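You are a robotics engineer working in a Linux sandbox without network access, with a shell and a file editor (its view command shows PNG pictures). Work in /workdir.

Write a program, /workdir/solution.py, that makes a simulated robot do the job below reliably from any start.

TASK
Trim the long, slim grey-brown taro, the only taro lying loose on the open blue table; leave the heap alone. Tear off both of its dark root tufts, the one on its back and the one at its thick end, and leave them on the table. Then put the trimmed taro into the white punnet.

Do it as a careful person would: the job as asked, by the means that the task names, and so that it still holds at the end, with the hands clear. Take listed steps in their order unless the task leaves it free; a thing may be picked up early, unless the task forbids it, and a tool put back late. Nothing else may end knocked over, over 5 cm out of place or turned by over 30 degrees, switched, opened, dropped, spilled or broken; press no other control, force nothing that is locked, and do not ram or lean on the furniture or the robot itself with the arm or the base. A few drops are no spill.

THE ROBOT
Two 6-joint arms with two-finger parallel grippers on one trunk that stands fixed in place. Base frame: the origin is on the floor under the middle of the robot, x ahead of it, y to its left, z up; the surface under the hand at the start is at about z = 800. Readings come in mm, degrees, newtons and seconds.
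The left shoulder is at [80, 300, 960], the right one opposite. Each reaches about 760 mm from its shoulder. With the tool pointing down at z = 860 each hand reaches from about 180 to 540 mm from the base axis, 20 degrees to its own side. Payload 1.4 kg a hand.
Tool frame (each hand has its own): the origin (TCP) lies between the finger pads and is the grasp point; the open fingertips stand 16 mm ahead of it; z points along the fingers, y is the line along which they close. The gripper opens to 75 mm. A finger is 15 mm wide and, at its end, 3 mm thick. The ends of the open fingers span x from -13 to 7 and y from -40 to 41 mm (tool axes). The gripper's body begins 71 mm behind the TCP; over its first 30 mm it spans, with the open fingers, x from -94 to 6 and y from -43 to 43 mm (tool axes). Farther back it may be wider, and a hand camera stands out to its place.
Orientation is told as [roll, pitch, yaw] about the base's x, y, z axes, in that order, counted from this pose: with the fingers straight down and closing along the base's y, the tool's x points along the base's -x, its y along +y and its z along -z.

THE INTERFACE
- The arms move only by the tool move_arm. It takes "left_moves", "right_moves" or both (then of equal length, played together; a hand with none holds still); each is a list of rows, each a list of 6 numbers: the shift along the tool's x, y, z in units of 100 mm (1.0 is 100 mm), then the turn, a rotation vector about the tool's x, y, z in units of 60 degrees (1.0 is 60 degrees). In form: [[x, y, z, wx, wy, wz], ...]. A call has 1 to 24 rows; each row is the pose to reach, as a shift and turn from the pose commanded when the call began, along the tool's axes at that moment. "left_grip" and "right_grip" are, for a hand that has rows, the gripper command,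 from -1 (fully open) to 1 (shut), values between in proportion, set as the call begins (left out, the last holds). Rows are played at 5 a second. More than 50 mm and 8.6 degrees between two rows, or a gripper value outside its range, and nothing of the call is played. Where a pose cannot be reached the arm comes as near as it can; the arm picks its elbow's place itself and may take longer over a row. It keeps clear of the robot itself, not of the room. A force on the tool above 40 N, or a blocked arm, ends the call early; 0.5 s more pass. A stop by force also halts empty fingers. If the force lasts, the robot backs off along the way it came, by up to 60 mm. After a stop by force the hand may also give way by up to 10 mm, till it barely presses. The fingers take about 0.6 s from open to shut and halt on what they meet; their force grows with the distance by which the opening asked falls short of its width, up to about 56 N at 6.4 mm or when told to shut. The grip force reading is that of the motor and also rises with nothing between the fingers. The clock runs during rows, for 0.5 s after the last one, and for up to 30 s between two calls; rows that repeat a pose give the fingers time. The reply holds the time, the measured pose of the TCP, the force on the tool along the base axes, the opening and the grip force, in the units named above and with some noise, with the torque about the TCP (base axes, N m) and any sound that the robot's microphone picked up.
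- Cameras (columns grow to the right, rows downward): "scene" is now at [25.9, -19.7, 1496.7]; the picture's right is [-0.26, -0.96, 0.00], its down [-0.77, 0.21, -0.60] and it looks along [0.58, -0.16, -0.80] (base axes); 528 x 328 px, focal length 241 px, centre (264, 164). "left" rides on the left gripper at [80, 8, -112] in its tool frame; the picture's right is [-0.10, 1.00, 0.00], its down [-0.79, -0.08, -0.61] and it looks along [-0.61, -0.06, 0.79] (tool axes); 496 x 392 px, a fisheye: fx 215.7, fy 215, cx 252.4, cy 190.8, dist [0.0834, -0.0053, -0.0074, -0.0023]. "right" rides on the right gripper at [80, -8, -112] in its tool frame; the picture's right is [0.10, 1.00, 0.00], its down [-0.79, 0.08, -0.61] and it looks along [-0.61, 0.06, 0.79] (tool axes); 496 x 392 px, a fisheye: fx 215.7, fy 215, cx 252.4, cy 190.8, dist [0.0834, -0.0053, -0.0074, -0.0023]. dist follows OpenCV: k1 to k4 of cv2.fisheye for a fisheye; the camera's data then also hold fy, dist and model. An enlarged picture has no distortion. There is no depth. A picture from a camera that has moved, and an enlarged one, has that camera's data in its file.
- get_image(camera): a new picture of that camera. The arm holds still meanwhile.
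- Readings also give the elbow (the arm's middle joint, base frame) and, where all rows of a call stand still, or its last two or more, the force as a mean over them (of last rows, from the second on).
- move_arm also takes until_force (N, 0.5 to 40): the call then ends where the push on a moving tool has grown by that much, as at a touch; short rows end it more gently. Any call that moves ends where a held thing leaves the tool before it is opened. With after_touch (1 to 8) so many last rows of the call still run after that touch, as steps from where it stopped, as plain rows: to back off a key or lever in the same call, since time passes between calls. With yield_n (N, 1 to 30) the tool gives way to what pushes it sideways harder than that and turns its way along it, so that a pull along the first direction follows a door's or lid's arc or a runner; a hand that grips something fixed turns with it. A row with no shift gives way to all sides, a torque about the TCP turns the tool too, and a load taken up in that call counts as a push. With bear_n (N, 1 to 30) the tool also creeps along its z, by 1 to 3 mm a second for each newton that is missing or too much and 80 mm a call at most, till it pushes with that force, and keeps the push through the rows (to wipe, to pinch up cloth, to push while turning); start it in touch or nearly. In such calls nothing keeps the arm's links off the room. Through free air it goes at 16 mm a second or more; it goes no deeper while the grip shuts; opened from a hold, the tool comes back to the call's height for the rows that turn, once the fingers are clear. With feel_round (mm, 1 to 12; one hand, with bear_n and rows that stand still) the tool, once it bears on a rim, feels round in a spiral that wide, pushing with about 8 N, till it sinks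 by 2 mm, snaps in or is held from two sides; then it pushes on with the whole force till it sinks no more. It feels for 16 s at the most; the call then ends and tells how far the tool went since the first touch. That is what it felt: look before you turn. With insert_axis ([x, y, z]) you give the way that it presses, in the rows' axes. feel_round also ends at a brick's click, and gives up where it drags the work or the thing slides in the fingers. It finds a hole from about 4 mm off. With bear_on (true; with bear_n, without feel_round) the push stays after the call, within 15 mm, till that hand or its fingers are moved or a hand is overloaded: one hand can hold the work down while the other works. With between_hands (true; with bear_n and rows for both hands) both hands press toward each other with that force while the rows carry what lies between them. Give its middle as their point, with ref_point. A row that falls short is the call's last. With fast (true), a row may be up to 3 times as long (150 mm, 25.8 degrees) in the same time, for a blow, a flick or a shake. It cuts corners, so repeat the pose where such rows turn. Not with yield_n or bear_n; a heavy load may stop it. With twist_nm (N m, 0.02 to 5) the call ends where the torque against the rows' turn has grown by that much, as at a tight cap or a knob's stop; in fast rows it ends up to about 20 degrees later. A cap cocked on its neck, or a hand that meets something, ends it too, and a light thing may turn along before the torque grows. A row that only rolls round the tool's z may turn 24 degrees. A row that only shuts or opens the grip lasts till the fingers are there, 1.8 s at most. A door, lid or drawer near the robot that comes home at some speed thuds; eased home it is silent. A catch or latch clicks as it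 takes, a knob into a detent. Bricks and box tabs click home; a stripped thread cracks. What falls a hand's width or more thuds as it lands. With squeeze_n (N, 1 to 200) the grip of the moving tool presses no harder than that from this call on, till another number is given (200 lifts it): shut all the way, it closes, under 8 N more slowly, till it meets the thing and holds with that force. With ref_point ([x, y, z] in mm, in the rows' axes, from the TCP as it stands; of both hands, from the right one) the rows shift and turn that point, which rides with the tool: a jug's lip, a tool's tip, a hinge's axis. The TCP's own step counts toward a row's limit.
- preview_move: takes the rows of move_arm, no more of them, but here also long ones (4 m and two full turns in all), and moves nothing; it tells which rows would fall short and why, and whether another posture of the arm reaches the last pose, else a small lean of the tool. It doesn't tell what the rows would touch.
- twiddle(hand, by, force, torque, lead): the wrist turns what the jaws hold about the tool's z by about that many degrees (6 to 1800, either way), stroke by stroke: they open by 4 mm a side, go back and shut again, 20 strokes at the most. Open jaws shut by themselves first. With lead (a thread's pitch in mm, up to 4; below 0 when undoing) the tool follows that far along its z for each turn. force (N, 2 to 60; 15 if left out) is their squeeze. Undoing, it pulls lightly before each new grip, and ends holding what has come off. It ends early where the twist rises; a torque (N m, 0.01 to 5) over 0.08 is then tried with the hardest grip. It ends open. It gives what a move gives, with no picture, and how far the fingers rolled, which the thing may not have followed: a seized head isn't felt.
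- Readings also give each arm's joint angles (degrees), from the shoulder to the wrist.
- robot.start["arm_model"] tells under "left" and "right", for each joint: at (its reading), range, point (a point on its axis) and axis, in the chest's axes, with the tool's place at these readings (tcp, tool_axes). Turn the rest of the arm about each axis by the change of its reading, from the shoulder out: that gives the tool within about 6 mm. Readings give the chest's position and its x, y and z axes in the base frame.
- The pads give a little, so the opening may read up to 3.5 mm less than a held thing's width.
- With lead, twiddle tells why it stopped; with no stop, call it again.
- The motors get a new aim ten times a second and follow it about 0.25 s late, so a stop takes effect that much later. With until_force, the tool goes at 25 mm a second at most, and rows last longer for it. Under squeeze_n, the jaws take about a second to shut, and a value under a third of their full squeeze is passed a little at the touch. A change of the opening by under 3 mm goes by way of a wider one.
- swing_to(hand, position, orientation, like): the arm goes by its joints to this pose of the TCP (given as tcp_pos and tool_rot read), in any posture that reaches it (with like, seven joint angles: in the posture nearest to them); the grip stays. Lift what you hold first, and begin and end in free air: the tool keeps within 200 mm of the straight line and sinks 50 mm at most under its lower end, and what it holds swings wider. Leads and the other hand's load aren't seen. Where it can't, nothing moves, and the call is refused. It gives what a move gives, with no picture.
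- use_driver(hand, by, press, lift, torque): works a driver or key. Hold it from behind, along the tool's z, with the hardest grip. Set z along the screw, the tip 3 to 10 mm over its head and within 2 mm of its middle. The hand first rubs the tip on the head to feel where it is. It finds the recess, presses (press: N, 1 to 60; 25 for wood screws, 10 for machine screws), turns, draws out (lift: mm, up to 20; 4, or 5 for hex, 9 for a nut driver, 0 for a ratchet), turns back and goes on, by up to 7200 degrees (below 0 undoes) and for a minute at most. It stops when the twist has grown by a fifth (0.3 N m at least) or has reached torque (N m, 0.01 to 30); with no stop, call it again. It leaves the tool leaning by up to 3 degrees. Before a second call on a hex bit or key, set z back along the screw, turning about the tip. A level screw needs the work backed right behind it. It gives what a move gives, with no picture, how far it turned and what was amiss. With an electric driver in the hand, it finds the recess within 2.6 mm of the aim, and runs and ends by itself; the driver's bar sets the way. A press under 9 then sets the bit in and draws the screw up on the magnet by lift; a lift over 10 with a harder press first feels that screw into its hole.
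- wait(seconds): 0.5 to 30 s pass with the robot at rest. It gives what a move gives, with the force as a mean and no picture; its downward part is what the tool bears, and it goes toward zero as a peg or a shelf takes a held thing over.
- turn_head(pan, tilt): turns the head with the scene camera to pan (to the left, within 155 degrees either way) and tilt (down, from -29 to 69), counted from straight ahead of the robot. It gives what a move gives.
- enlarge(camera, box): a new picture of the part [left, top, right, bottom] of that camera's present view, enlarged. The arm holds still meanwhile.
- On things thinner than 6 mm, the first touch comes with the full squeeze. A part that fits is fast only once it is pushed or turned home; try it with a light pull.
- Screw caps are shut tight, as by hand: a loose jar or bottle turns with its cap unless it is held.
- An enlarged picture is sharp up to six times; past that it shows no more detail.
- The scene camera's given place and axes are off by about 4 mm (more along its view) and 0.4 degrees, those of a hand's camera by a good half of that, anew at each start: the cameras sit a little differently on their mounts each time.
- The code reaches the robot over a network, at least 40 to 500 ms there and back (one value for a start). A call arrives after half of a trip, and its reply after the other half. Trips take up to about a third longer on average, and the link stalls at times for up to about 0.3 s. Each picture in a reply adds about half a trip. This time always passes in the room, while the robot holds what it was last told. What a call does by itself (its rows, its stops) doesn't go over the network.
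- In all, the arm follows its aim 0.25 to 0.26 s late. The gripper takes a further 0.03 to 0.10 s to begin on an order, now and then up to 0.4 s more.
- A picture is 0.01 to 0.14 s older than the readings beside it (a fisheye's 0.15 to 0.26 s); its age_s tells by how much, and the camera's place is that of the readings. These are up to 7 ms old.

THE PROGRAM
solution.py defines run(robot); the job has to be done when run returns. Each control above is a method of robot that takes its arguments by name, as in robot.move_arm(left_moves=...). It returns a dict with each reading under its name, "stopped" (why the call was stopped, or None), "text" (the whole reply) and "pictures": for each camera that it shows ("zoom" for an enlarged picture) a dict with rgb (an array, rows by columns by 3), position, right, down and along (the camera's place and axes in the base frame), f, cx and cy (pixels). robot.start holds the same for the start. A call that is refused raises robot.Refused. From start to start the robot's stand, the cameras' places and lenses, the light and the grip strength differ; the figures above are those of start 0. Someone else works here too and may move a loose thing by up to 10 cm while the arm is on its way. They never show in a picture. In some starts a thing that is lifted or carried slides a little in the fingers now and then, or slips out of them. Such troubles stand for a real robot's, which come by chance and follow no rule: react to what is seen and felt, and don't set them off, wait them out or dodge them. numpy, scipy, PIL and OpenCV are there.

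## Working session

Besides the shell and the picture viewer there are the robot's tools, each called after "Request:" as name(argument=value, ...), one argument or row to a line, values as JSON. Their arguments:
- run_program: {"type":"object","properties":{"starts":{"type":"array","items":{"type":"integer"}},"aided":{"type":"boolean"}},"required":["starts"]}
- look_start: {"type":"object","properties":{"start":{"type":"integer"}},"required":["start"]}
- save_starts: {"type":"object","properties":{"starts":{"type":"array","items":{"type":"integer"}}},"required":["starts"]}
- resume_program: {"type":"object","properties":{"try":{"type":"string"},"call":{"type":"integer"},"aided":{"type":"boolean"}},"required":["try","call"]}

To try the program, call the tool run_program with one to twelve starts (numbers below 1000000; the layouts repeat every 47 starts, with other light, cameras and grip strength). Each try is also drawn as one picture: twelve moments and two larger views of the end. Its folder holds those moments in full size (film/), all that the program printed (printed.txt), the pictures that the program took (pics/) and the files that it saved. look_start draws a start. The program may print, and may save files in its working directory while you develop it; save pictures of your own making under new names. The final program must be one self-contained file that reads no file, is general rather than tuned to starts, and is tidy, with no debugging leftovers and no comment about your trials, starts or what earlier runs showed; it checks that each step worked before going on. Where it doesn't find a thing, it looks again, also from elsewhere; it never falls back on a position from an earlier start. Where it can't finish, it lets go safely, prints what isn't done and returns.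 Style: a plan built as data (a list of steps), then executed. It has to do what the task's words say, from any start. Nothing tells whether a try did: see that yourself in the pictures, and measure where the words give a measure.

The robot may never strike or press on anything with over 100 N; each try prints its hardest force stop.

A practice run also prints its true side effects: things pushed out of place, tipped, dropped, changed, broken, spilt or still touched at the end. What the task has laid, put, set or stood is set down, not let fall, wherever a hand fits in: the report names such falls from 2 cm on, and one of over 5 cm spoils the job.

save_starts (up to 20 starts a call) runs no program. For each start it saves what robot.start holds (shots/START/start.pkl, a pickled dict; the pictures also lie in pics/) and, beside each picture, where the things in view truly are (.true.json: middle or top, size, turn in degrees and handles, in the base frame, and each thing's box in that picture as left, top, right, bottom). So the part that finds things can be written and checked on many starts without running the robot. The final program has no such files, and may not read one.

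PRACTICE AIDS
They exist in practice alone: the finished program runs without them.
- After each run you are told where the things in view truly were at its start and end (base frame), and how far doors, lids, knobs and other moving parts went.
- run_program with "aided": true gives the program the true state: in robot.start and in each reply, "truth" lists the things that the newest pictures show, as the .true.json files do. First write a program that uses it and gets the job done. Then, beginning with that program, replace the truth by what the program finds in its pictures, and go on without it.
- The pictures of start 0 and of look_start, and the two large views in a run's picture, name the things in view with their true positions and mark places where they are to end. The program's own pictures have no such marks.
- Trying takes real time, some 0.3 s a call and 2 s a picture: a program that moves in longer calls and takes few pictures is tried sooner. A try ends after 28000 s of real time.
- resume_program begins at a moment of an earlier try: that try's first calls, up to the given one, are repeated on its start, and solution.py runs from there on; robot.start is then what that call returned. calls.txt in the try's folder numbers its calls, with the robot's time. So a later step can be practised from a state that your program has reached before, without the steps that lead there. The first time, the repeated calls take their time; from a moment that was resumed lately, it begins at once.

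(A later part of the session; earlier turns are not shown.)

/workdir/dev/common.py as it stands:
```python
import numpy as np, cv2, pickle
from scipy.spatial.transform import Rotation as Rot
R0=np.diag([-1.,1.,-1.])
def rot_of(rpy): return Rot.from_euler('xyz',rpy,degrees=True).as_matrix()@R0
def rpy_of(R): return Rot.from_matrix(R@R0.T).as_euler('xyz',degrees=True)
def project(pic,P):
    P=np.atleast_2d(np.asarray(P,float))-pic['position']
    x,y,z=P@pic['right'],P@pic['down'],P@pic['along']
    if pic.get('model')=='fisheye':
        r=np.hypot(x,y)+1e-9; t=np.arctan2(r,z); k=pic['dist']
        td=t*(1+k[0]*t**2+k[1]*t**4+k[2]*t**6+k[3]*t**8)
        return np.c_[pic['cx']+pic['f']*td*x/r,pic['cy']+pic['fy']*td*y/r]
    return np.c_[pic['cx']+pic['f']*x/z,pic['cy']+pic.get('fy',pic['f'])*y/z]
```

View /workdir/runs/005_start0/film.png

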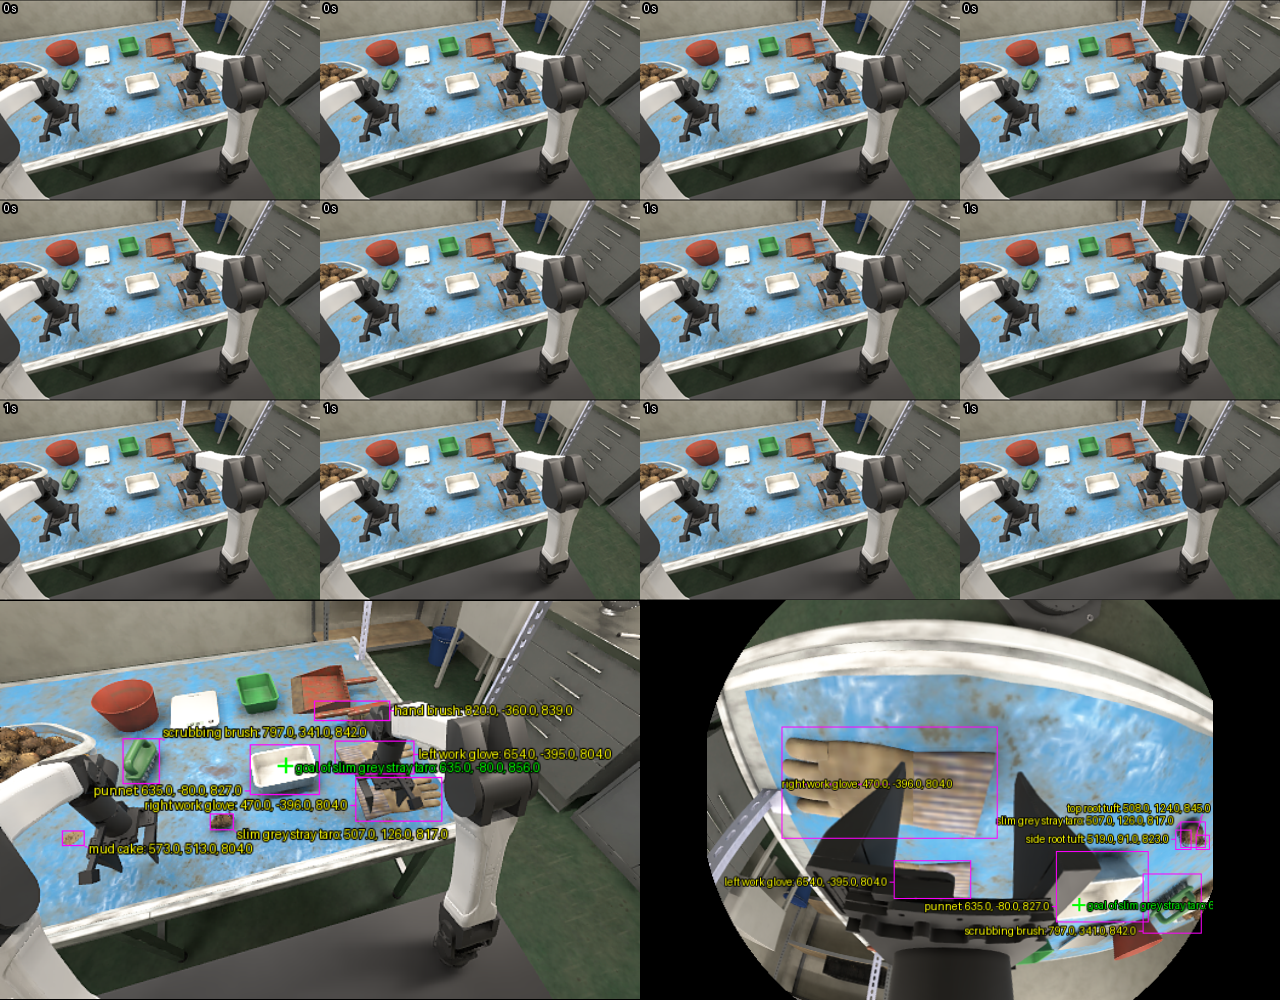

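View /workdir/runs/005_start0/pics/001_zoom.png

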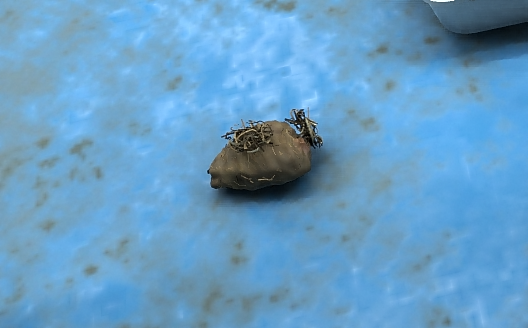

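View /workdir/runs/005_start0/pics/002_zoom.png

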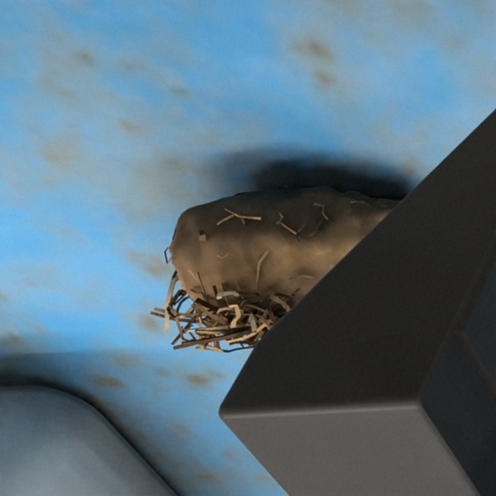

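```bash
cd /workdir; cat > dev/kin.py <<'E'
import numpy as np, pickle
from scipy.spatial.transform import Rotation as Rot
from common import *
def rodr(a,t):
    K=np.array([[0,-a[2],a[1]],[a[2],0,-a[0]],[-a[1],a[0],0]])
    return np.eye(3)+np.sin(t)*K+(1-np.cos(t))*K@K
class Arm:
    def __init__(s,start,hand):
        m=start['arm_model'][hand]; idx=[i for i in range(7) if m['range'][i][1]>m['range'][i][0]]
        s.idx=idx
        c=np.array(start['chest position'])
        s.at=np.radians(np.array(m['at'])[idx]); s.rng=np.radians(np.array(m['range'])[idx])
        s.pt=np.array(m['point'])[idx]+c; ax=np.array(m['axis'])[idx]; s.ax=ax/np.linalg.norm(ax,axis=1)[:,None]
        s.tcp=np.array(m['tcp'])+c; s.R=Rot.from_matrix(np.array(m['tool_axes']).T).as_matrix()
    def fk(s,q,full=False):
        R=np.eye(3);t=np.zeros(3);P=[];A=[]
        for i in range(6):
            P.append(R@s.pt[i]+t);A.append(R@s.ax[i])
            Ri=rodr(s.ax[i],q[i]-s.at[i]); t=t+R@(s.pt[i]-Ri@s.pt[i]); R=R@Ri
        p=R@s.tcp+t
        if full: return p,R@s.R,np.array(P),np.array(A)
        return p,R@s.R
    def ik(s,p,R,q=None):
        q=s.at.copy() if q is None else q.copy()
        for it in range(60):
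            pp,RR,P,A=s.fk(q,True)
            e=np.r_[p-pp,150*Rot.from_matrix(R@RR.T).as_rotvec()]
            if np.linalg.norm(e)<0.05: break
            J=np.r_[np.cross(A,pp-P).T,150*A.T]
            dq=np.linalg.solve(J.T@J+100*np.eye(6),J.T@e); dq*=min(1,0.4/np.abs(dq).max())
            q=np.clip(q+dq,s.rng[:,0],s.rng[:,1])
        return q,np.linalg.norm(e)
    def margin(s,q): return np.degrees(np.minimum(q-s.rng[:,0],s.rng[:,1]-q)).min()
def frame(az,el,roll=0):
    """tool z toward azimuth az (deg from +x), el below the horizon; roll about z"""
    return Rot.from_euler('z',az,degrees=True).as_matrix()@Rot.from_euler('y',el-90,degrees=True).as_matrix()@R0@Rot.from_euler('z',roll,degrees=True).as_matrix()
if __name__=='__main__':
    np.set_printoptions(precision=1,suppress=True,linewidth=200)
    st=pickle.load(open('../shots/0/start.pkl','rb'))
    L,Rr=Arm(st,'left'),Arm(st,'right')
    print(frame(0,90),frame(0,45))
    for p in [(507,126,820),(557,126,820),(457,76,820),(507,176,820),(400,0,850)]:
        print(p)
        for az in [0,-30,-45,-60,-75,-90,-105]:
            row=[]
            for el in [90,75,60,45,30,15,0]:
                q,e=L.ik(np.array(p,float),frame(az,el))
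                row.append(f'{L.margin(q):4.0f}' if e<1 else '   -')
            print('  az',az,*row)
    print('punnet')
    for A,n in [(L,'L'),(Rr,'R')]:
      for p in [(685,-80,830),(660,-30,830),(635,-130,830),(610,-80,830)]:
        az=np.degrees(np.arctan2(p[1]-A.pt[0][1],p[0]-60))
        row=[]
        for el in [90,75,60,50,45,40,35,30,20,15,0]:
                q,e=A.ik(np.array(p,float),frame(az,el))
                row.append(f'{el}:{A.margin(q):3.0f}' if e<1 else '   -')
        print(n,p,round(az),*row)
E
cd dev; python3 kin.py
```

```text
[[-1.  0.  0.]
 [ 0.  1.  0.]
 [ 0.  0. -1.]] [[-0.7  0.   0.7]
 [ 0.   1.   0. ]
 [-0.7  0.  -0.7]]
(507, 126, 820)
  az 0    9   42   68   63   49   22    -
  az -30    7   43   70   60   46   17    -
  az -45   10   42   67   63   50   23    -
  az -60   13   39   61   57   46   35    -
  az -75   16   35   51   49   35   22    4
  az -90   20   31   39   44   29   13    -
  az -105   23   26   26   22   12    -    -
(557, 126, 820)
  az 0    -   29   61   72   59   28    -
  az -30    -   30   63   74   56   25    -
  az -45    -   28   59   67   60   31    0
  az -60    -   25   51   56   46   37    6
  az -75    -   20   41   48   35   22   14
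  az -90    -   14   26   34   29   13    -
  az -105    -    4    4    -    -    -    -
(457, 76, 820)
  az 0   20   45   68   59   46   23    -
  az -30   19   48   71   53   39   12    -
  az -45   19   47   72   55   41   15    -
  az -60   21   45   68   59   46   24    -
  az -75   22   42   60   53   40   29    -
  az -90   25   38   50   46   31   16    4
  az -105   27   33   38   33   26   11    -
(507, 176, 820)
  az 0   16   46   71   57   43   16    -
  az -30   16   46   71   57   43   16    -
  az -45   18   44   67   61   48   24    -
  az -60   20   41   60   54   41   31    -
  az -75   22   37   49   47   32   17    5
  az -90   25   32   37   35   28   13    -
  az -105   27   27   22   14    1    -    -
(400, 0, 850)
  az 0   17   38   57   55   44   33    -
  az -30   14   42   67   55   41   21    -
  az -45   14   42   68   55   40   19    -
  az -60   14   41   66   57   42   23    -
  az -75   16   39   61   61   49   33    -
  az -90   18   36   53   51   38   26    1
  az -105   20   32   42   45   30   15    3
punnet
L (685, -80, 830) -31    -    -    -    -    -    -    -    - 20: 40 15: 42 0: 39
L (660, -30, 830) -29    -    -    -    -    - 40: 26 35: 45 30: 53 20: 55 15: 54 0: 29
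L (635, -130, 830) -37    -    -    -    -    -    -    - 30: 26 20: 46 15: 47 0: 37
L (610, -80, 830) -35    -    -    -    - 45: 21 40: 44 35: 55 30: 57 20: 58 15: 51 0: 25
R (685, -80, 830) 19    -    -    -    - 45: 31 40: 48 35: 56 30: 59 20: 59 15: 50 0: 24
R (660, -30, 830) 24    -    -    -    - 45: 37 40: 52 35: 58 30: 60 20: 58 15: 49 0: 23
R (635, -130, 830) 16    -    - 60: 33 50: 63 45: 67 40: 69 35: 71 30: 67 20: 47 15: 38 0: 11
R (610, -80, 830) 22    -    - 60: 40 50: 65 45: 68 40: 70 35: 72 30: 66 20: 46 15: 37 0: 10
```

```bash
cd /workdir; cat > dev/lib0.py <<'E'
def frame(az,el,roll=0):
    return Rot.from_euler('z',az,degrees=True).as_matrix()@Rot.from_euler('y',el-90,degrees=True).as_matrix()@R0@Rot.from_euler('z',roll,degrees=True).as_matrix()
class Rig:
    def __init__(s,robot):
        s.robot=robot; s.last=robot.start; s.log=[('start',robot.start)]
    def call(s,name,**kw):
        r=getattr(s.robot,name)(**kw)
        if 'left_tcp_pos' in r: s.last=r
        s.log.append((name,r))
        return r
    def pose(s,h): return np.array(s.last[h+'_tcp_pos']),rot_of(s.last[h+'_tool_rot'])
    def rows(s,h,p,R,step=30,turn=7,n=None):
        p0,Q=s.pose(h)
        d=Q.T@(np.asarray(p,float)-p0); w=np.degrees(Rot.from_matrix(Q.T@R).as_rotvec())
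        n=n or int(max(1,np.ceil(np.linalg.norm(d)/step),np.ceil(np.linalg.norm(w)/turn)))
        n=min(n,24)
        return [list(np.r_[d/100,w/60]*(i+1)/n) for i in range(n)]
    def go(s,h,p,R,grip=None,step=30,**kw):
        a={h+'_moves':s.rows(h,p,R,step)}
        if grip is not None: a[h+'_grip']=grip
        r=s.call('move_arm',**a,**kw)
        pp,Q=s.pose(h)
        print(len(s.log)-1,h,'to',np.round(p,1),'err',np.round(pp-p,1),np.round(np.degrees(Rot.from_matrix(Q@R.T).as_rotvec()),1),'F',r[h+'_contact_force'],'w',r[h+'_gripper_width'],r[h+'_gripper_force'],r['stopped'],list(r['pictures']))
        return r
    def grip(s,h,g,**kw):
        r=s.call('move_arm',**{h+'_moves':[[0]*6]*2,h+'_grip':g},**kw)
        print(len(s.log)-1,h,'grip',g,'F',r[h+'_contact_force'],'w',r[h+'_gripper_width'],r[h+'_gripper_force'],r['stopped'])
        return r
    def zoom(s,cam,P,half,pic=None):
        pic=pic or s.call('get_image',camera=cam)['pictures'][cam]
        u,v=project(pic,P)[0]
        H,W=pic['rgb'].shape[:2]
        hv=half*H/W if cam=='scene' else half
        box=[int(max(0,u-half)),int(max(0,v-hv)),int(min(W,u+half)),int(min(H,v+hv))]
        return s.call('enlarge',camera=cam,box=box)['pictures']['zoom']
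    def save(s): pickle.dump(s.log,open('log.pkl','wb'))
def truth(r,n):
    return [t for t in r['truth'] if n in t['name']][0]
E
cat dev/common.py dev/lib0.py > solution.py; cat >> solution.py <<'E'
def run(robot):
    g=Rig(robot)
    c=np.array(truth(robot.start,'taro')['centre'])
    r=g.call('turn_head',pan=5,tilt=55); print(r['text'])
    sc=g.call('get_image',camera='scene')['pictures']['scene']
    # gripper from the side
    r=g.go('right',[420,-100,1000],frame(60,20)); print(r['text'])
    g.go('right',[420,0,1000],frame(90,10))
    g.zoom('scene',[420,-80,1000],100,sc)
    g.go('right',[420,0,1000],frame(90,10,90))
    g.zoom('scene',[420,-80,1000],100,sc)
    g.zoom('scene',[420,-20,1000],44,sc)
    g.zoom('right',g.pose('right')[0],100)
    g.grip('right',1)
    g.zoom('right',g.pose('right')[0],100)
    g.zoom('scene',[420,-20,1000],44,sc)
    g.go('right',[400,-250,950],frame(30,60),grip=-1)
    for az,el in [(-90,60),(-45,60),(0,60),(-90,30)]:
        R=frame(az,el)
        g.go('left',c-R[:,2]*70+R[:,0]*10+[0,0,20],R)
        g.zoom('left',c,60)
    g.save()
E
```

```text
(no output)
```

Request:
run_program(
  starts=[0],
  aided=true,
)

```text
start 0: the program ran to its end; ended at 31 s after 27 calls; force stops 0; side effects: none; picture: runs/006_start0/film.png
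truly, at the start (base frame, mm): slim grey stray taro middle [507.0, 126.0, 817.0], turned -90.0 degrees; punnet middle [635.0, -80.0, 827.0], turned -90.0 degrees; right work glove middle [470.0, -396.0, 804.0], turned -94.0 degrees; top root tuft middle [508.0, 124.0, 845.0], turned -90.0 degrees; side root tuft middle [519.0, 91.0, 823.0], turned -90.0 degrees; left work glove middle [654.0, -395.0, 804.0], turned -87.0 degrees; mud cake middle [573.0, 513.0, 804.0], turned -80.0 degrees; mud cake middle [467.0, 644.0, 805.0], turned -105.0 degrees; scrubbing brush middle [797.0, 341.0, 842.0], turned -15.0 degrees; hand brush middle [820.0, -360.0, 839.0], turned -86.0 degrees
truly, at the end (base frame, mm): slim grey stray taro middle [507.0, 126.0, 817.0], turned -90.0 degrees; punnet middle [635.0, -80.0, 827.0], turned -90.0 degrees; top root tuft middle [508.0, 124.0, 845.0], turned -90.0 degrees; side root tuft middle [519.0, 91.0, 823.0], turned -90.0 degrees; right work glove middle [470.0, -396.0, 804.0], turned -94.0 degrees; scrubbing brush middle [797.0, 341.0, 842.0], turned -15.0 degrees; left work glove middle [654.0, -395.0, 804.0], turned -87.0 degrees
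time_s: 1.4
left_tcp_pos: [399.0, 297.6, 885.5]
left_tool_rot: [-0.2, -0.5, -0.6]
left_contact_force: [0.3, -0.7, -0.2]
left_ft_torque: [0.0, 0.0, 0.0]
left_gripper_width: 75.0
left_gripper_force: 0.0
left_joint angles: [0.3, 26.6, 0.0, 93.2, 59.6, 89.8, -0.2]
left_elbow: [197.8, 299.1, 1195.9]
right_tcp_pos: [397.2, -299.0, 884.6]
right_tool_rot: [-0.3, 0.0, 0.7]
right_contact_force: [-0.2, 0.5, 0.6]
right_ft_torque: [0.02, 0.0, -0.01]
right_gripper_width: 75.0
right_gripper_force: 0.0
right_joint angles: [0.3, 26.8, 0.0, 93.3, 59.9, 90.3, -0.3]
right_elbow: [198.8, -299.0, 1195.9]
chest position: [0.1, 0.1, 960.2]
chest axes: [[1.0, 0.0, 0.0], [0.0, 1.0, 0.0], [0.0, 0.0, 1.0]]
head pan, tilt: [5.0, 54.9]
3 right to [ 420 -100 1000] err [ 0.8 -3.6 -0.1] [-0.1  0.5 -0.9] F [5.1, 0.7, 0.7] w 75.0 0.1 None []
time_s: 5.0
left_tcp_pos: [399.0, 297.7, 885.5]
left_tool_rot: [-0.2, -0.5, -0.6]
left_contact_force: [0.5, 0.5, 0.3]
left_ft_torque: [-0.02, 0.0, 0.01]
left_gripper_width: 75.0
left_gripper_force: 0.1
left_joint angles: [0.3, 26.6, 0.0, 93.2, 59.6, 89.8, -0.2]
left_elbow: [197.8, 299.1, 1195.9]
right_tcp_pos: [420.8, -103.6, 999.9]
right_tool_rot: [1.1, -69.6, 58.1]
right_contact_force: [5.1, 0.7, 0.7]
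right_ft_torque: [-0.07, 0.05, -0.09]
right_gripper_width: 75.0
right_gripper_force: 0.1
right_joint angles: [14.6, -4.9, 0.0, 129.4, -7.0, 48.9, -18.6]
right_elbow: [57.9, -301.0, 1223.1]
right joints allow a turn about the tool's z of: [140.0, -100.0]
chest position: [0.1, 0.1, 960.2]
chest axes: [[1.0, 0.0, 0.0], [0.0, 1.0, 0.0], [0.0, 0.0, 1.0]]
head pan, tilt: [5.0, 54.9]
4 right to [ 420    0 1000] err [-2.4 -0.  -0.2] [-0.1  0.1 -0.2] F [-4.1, -1.9, -0.5] w 75.0 0.1 None []
6 right to [ 420    0 1000] err [-0.4  4.2  7.1] [ 0.4 -1.6  0.8] F [1.0, 0.0, 2.1] w 75.0 0.1 None []
11 right grip 1 F [-0.6, -0.1, 2.7] w 0.0 41.9 None
15 right to [ 400 -250  950] err [-1.3  0.7 -4.5] [-0.   1.6  0.3] F [-0.3, 1.3, -1.6] w 75.0 0.0 None []
16 left to [507.  169.7 892.6] err [0.7 3.4 1.9] [ 0.1 -0.4  0.3] F [-9.9, 2.3, -0.8] w 75.0 0.0 None []
19 left to [476.1 156.9 892.6] err [ 0.5 -2.2 -6.8] [ 0.1  1.2 -0.4] F [5.5, -1.2, 0.5] w 75.0 0.0 None []
22 left to [463.3 126.  892.6] err [-3.8  0.4  0.2] [-0.1 -0.2  0.2] F [-2.5, 2.7, -0.4] w 75.0 0.0 None []
25 left to [507.  191.6 863.3] err [ 2.4 -2.5  6.9] [ 0.5 -0.7 -0.1] F [-7.3, -1.5, 0.7] w 75.0 0.1 None []
```

```bash
cd /workdir; ls runs/006_start0 runs/006_start0/pics; cat > dev/mont.py <<'E'
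import sys,cv2,numpy as np
def mont(ims,cols=3,w=None,labels=None):
    H=max(i.shape[0] for i in ims);W=max(i.shape[1] for i in ims)
    rows=(len(ims)+cols-1)//cols
    M=np.zeros((rows*H,cols*W,3),np.uint8)
    for k,i in enumerate(ims):
        if i.ndim==2: i=np.dstack([i]*3)
        y,x=k//cols*H,k%cols*W
        M[y:y+i.shape[0],x:x+i.shape[1]]=i
        if labels: cv2.putText(M,str(labels[k]),(x+3,y+14),0,0.45,(0,255,255),1)
    if w and M.shape[1]>w: M=cv2.resize(M,None,fx=w/M.shape[1],fy=w/M.shape[1],interpolation=cv2.INTER_AREA)
    return M
if __name__=='__main__':
    out,cols=sys.argv[1],int(sys.argv[2]); fs=sys.argv[3:]
    cv2.imwrite(out,mont([cv2.imread(f) for f in fs],cols,1600,[f.split('/')[-1] for f in fs]))
E
python3 dev/mont.py /tmp/m.png 3 runs/006_start0/pics/*zoom.png
```

```text
runs/006_start0:
calls.txt
film
film.png
log.pkl
pics
printed.txt
solution.py

runs/006_start0/pics:
000_left.json
000_left.png
000_right.json
000_right.png
000_scene.json
000_scene.png
002_scene.json
002_scene.png
006_zoom.json
006_zoom.png
008_zoom.json
008_zoom.png
009_zoom.json
009_zoom.png
010_right.json
010_right.png
011_zoom.json
011_zoom.png
014_right.json
014_right.png
015_zoom.json
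015_zoom.png
016_zoom.json
016_zoom.png
020_left.json
020_left.png
021_zoom.json
021_zoom.png
023_left.json
023_left.png
024_zoom.json
024_zoom.png
027_left.json
027_left.png
028_zoom.json
028_zoom.png
030_left.json
030_left.png
031_zoom.json
031_zoom.png
```

View /tmp/m.png

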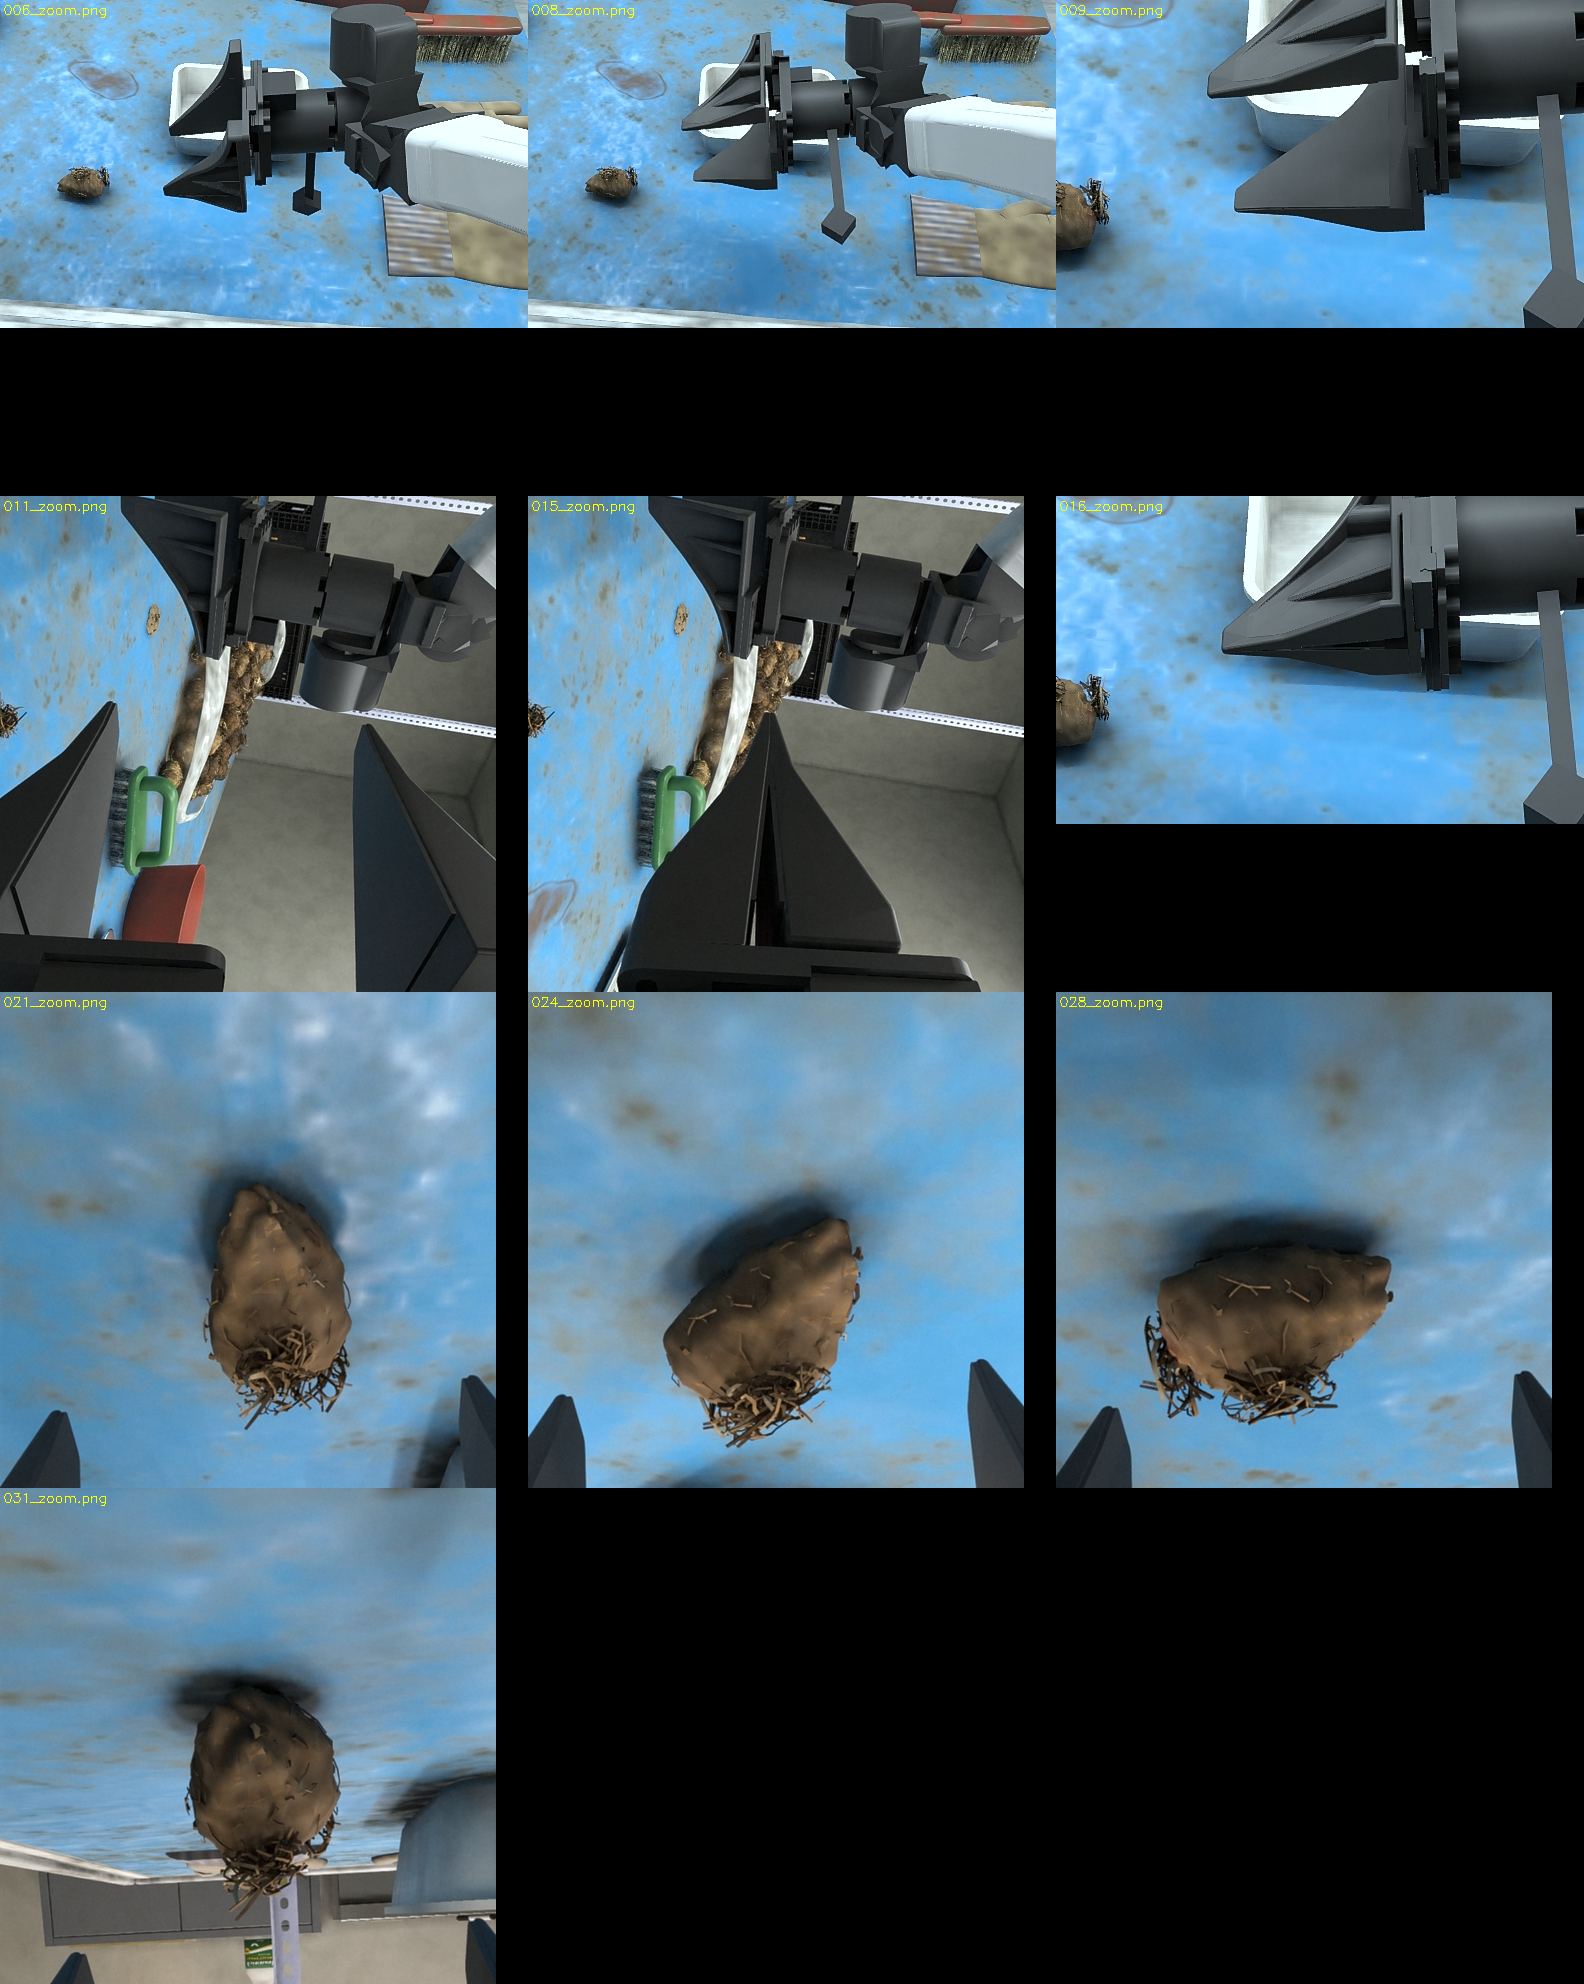

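```bash
cd /workdir; cat > /tmp/c.py <<'E'
import sys; sys.path.insert(0,'dev')
from common import *
np.set_printoptions(precision=2,suppress=True,linewidth=200)
for s in range(0,50,4):
    d=pickle.load(open(f'shots/{s}/start.pkl','rb'))
    o=[]
    for h in ['left','right']:
        p=d['pictures'][h];R=rot_of(d[h+'_tool_rot'])
        o+=[R.T@(p['position']-d[h+'_tcp_pos']),R.T@p['along'],p['f'],p['rgb'].shape[:2]]
    print(s,*o,d['pictures']['scene']['position'],d['pictures']['scene']['rgb'].shape,p['dist'])
ims=[]
from mont import mont
for s in range(0,20):
    d=pickle.load(open(f'shots/{s}/start.pkl','rb')); ims.append(d['pictures']['scene']['rgb'][...,::-1])
cv2.imwrite('/tmp/m.png',mont(ims,4,1800,list(range(20))))
E
python3 /tmp/c.py
cat dev/common.py dev/lib0.py > solution.py; cat >> solution.py <<'E'
def run(robot):
    g=Rig(robot)
    c=np.array(truth(robot.start,'taro')['centre'])
    r=g.call('turn_head',pan=5,tilt=55)
    sc=g.call('get_image',camera='scene')['pictures']['scene']
    k=sc['f']/240
    g.zoom('scene',[480,60,800],120*k,sc)
    g.zoom('scene',[480,160,800],70*k,sc)
    g.zoom('scene',[480,-40,800],70*k,sc)
    g.zoom('scene',c,44,sc)
    for h in ['left','right']:
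        g.zoom(h,g.pose(h)[0],75)
    for az,el,d in [(0,75,70),(-45,70,70),(-90,70,70),(-90,60,50),(-90,45,40)]:
        R=frame(az,el)
        g.go('left',c-R[:,2]*d+R[:,0]*0+[0,0,15],R)
        g.zoom('left',c,60)
        g.zoom('scene',c,44,sc)
    g.go('left',[400,300,900],frame(0,80))
    g.go('right',[400,-100,920],frame(45,60))
    for az,el,d in [(45,45,90),(70,45,70),(80,45,50)]:
        R=frame(az,el)
        g.go('right',c-R[:,2]*d+R[:,0]*0+[0,0,25],R)
        g.zoom('right',c,60)
        g.zoom('scene',c,44,sc)
    g.save()
E
```

```text
0 [  79.81    8.41 -111.03] [-0.61 -0.06  0.79] 215.7 (392, 496) [  78.18   -8.17 -111.56] [-0.61  0.06  0.79] 215.7 (392, 496) [  25.9  -19.7 1496.7] (328, 528, 3) [ 0.08 -0.01 -0.01 -0.  ]
4 [  79.6     8.35 -111.34] [-0.61 -0.06  0.79] 215.7 (392, 496) [  77.96   -7.73 -111.58] [-0.61  0.06  0.79] 215.7 (392, 496) [  36.5  -23.4 1515. ] (328, 528, 3) [ 0.08 -0.01 -0.01 -0.  ]
8 [  79.71    7.54 -111.36] [-0.61 -0.06  0.79] 215.7 (392, 496) [  79.72   -6.62 -111.57] [-0.61  0.06  0.79] 215.7 (392, 496) [  19.8  -11.3 1488. ] (328, 528, 3) [ 0.08 -0.01 -0.01 -0.  ]
12 [  79.45    7.51 -111.08] [-0.61 -0.06  0.79] 215.7 (392, 496) [  80.9    -6.88 -111.65] [-0.61  0.06  0.79] 215.7 (392, 496) [  26.3   21.5 1498. ] (328, 528, 3) [ 0.08 -0.01 -0.01 -0.  ]
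16 [  79.22    7.57 -111.37] [-0.61 -0.06  0.79] 215.7 (392, 496) [  80.75   -8.59 -111.74] [-0.61  0.06  0.79] 215.7 (392, 496) [  38.3    3.5 1512.2] (328, 528, 3) [ 0.08 -0.01 -0.01 -0.  ]
20 [  79.09    7.57 -111.27] [-0.61 -0.06  0.79] 215.7 (392, 496) [  80.87   -8.68 -111.62] [-0.61  0.06  0.79] 215.7 (392, 496) [  38.7   -7.4 1513.4] (328, 528, 3) [ 0.08 -0.01 -0.01 -0.  ]
24 [  79.71    7.88 -111.53] [-0.61 -0.06  0.79] 215.7 (392, 496) [  79.32   -6.64 -111.89] [-0.61  0.06  0.79] 215.7 (392, 496) [  32.2   24.4 1507.7] (328, 528, 3) [ 0.08 -0.01 -0.01 -0.  ]
28 [  79.69    8.28 -111.28] [-0.61 -0.06  0.79] 215.7 (392, 496) [  78.64   -7.17 -111.69] [-0.61  0.06  0.79] 215.7 (392, 496) [  32.6    7.5 1502.9] (328, 528, 3) [ 0.08 -0.01 -0.01 -0.  ]
32 [  79.63    7.55 -111.19] [-0.61 -0.06  0.79] 215.7 (392, 496) [  80.56   -6.82 -111.85] [-0.61  0.06  0.79] 215.7 (392, 496) [  32.1  -15.9 1504.1] (328, 528, 3) [ 0.08 -0.01 -0.01 -0.  ]
36 [  79.97    8.12 -111.43] [-0.61 -0.06  0.79] 215.7 (392, 496) [  79.03   -7.38 -111.75] [-0.61  0.06  0.79] 215.7 (392, 496) [  29.4   -3.5 1498. ] (328, 528, 3) [ 0.08 -0.01 -0.01 -0.  ]
40 [  79.8     8.34 -111.36] [-0.61 -0.06  0.79] 215.7 (392, 496) [  78.     -6.98 -111.26] [-0.61  0.06  0.79] 215.7 (392, 496) [  35.3   25.4 1514. ] (328, 528, 3) [ 0.08 -0.01 -0.01 -0.  ]
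44 [  79.37    8.32 -111.66] [-0.61 -0.06  0.79] 215.7 (392, 496) [  78.31   -7.78 -111.63] [-0.61  0.06  0.79] 215.7 (392, 496) [  39.2  -16.2 1517.1] (328, 528, 3) [ 0.08 -0.01 -0.01 -0.  ]
48 [  79.5     8.17 -111.33] [-0.61 -0.06  0.79] 215.7 (392, 496) [  77.81   -8.18 -111.33] [-0.61  0.06  0.79] 215.7 (392, 496) [  36.8    6.6 1509.9] (328, 528, 3) [ 0.08 -0.01 -0.01 -0.  ]
```

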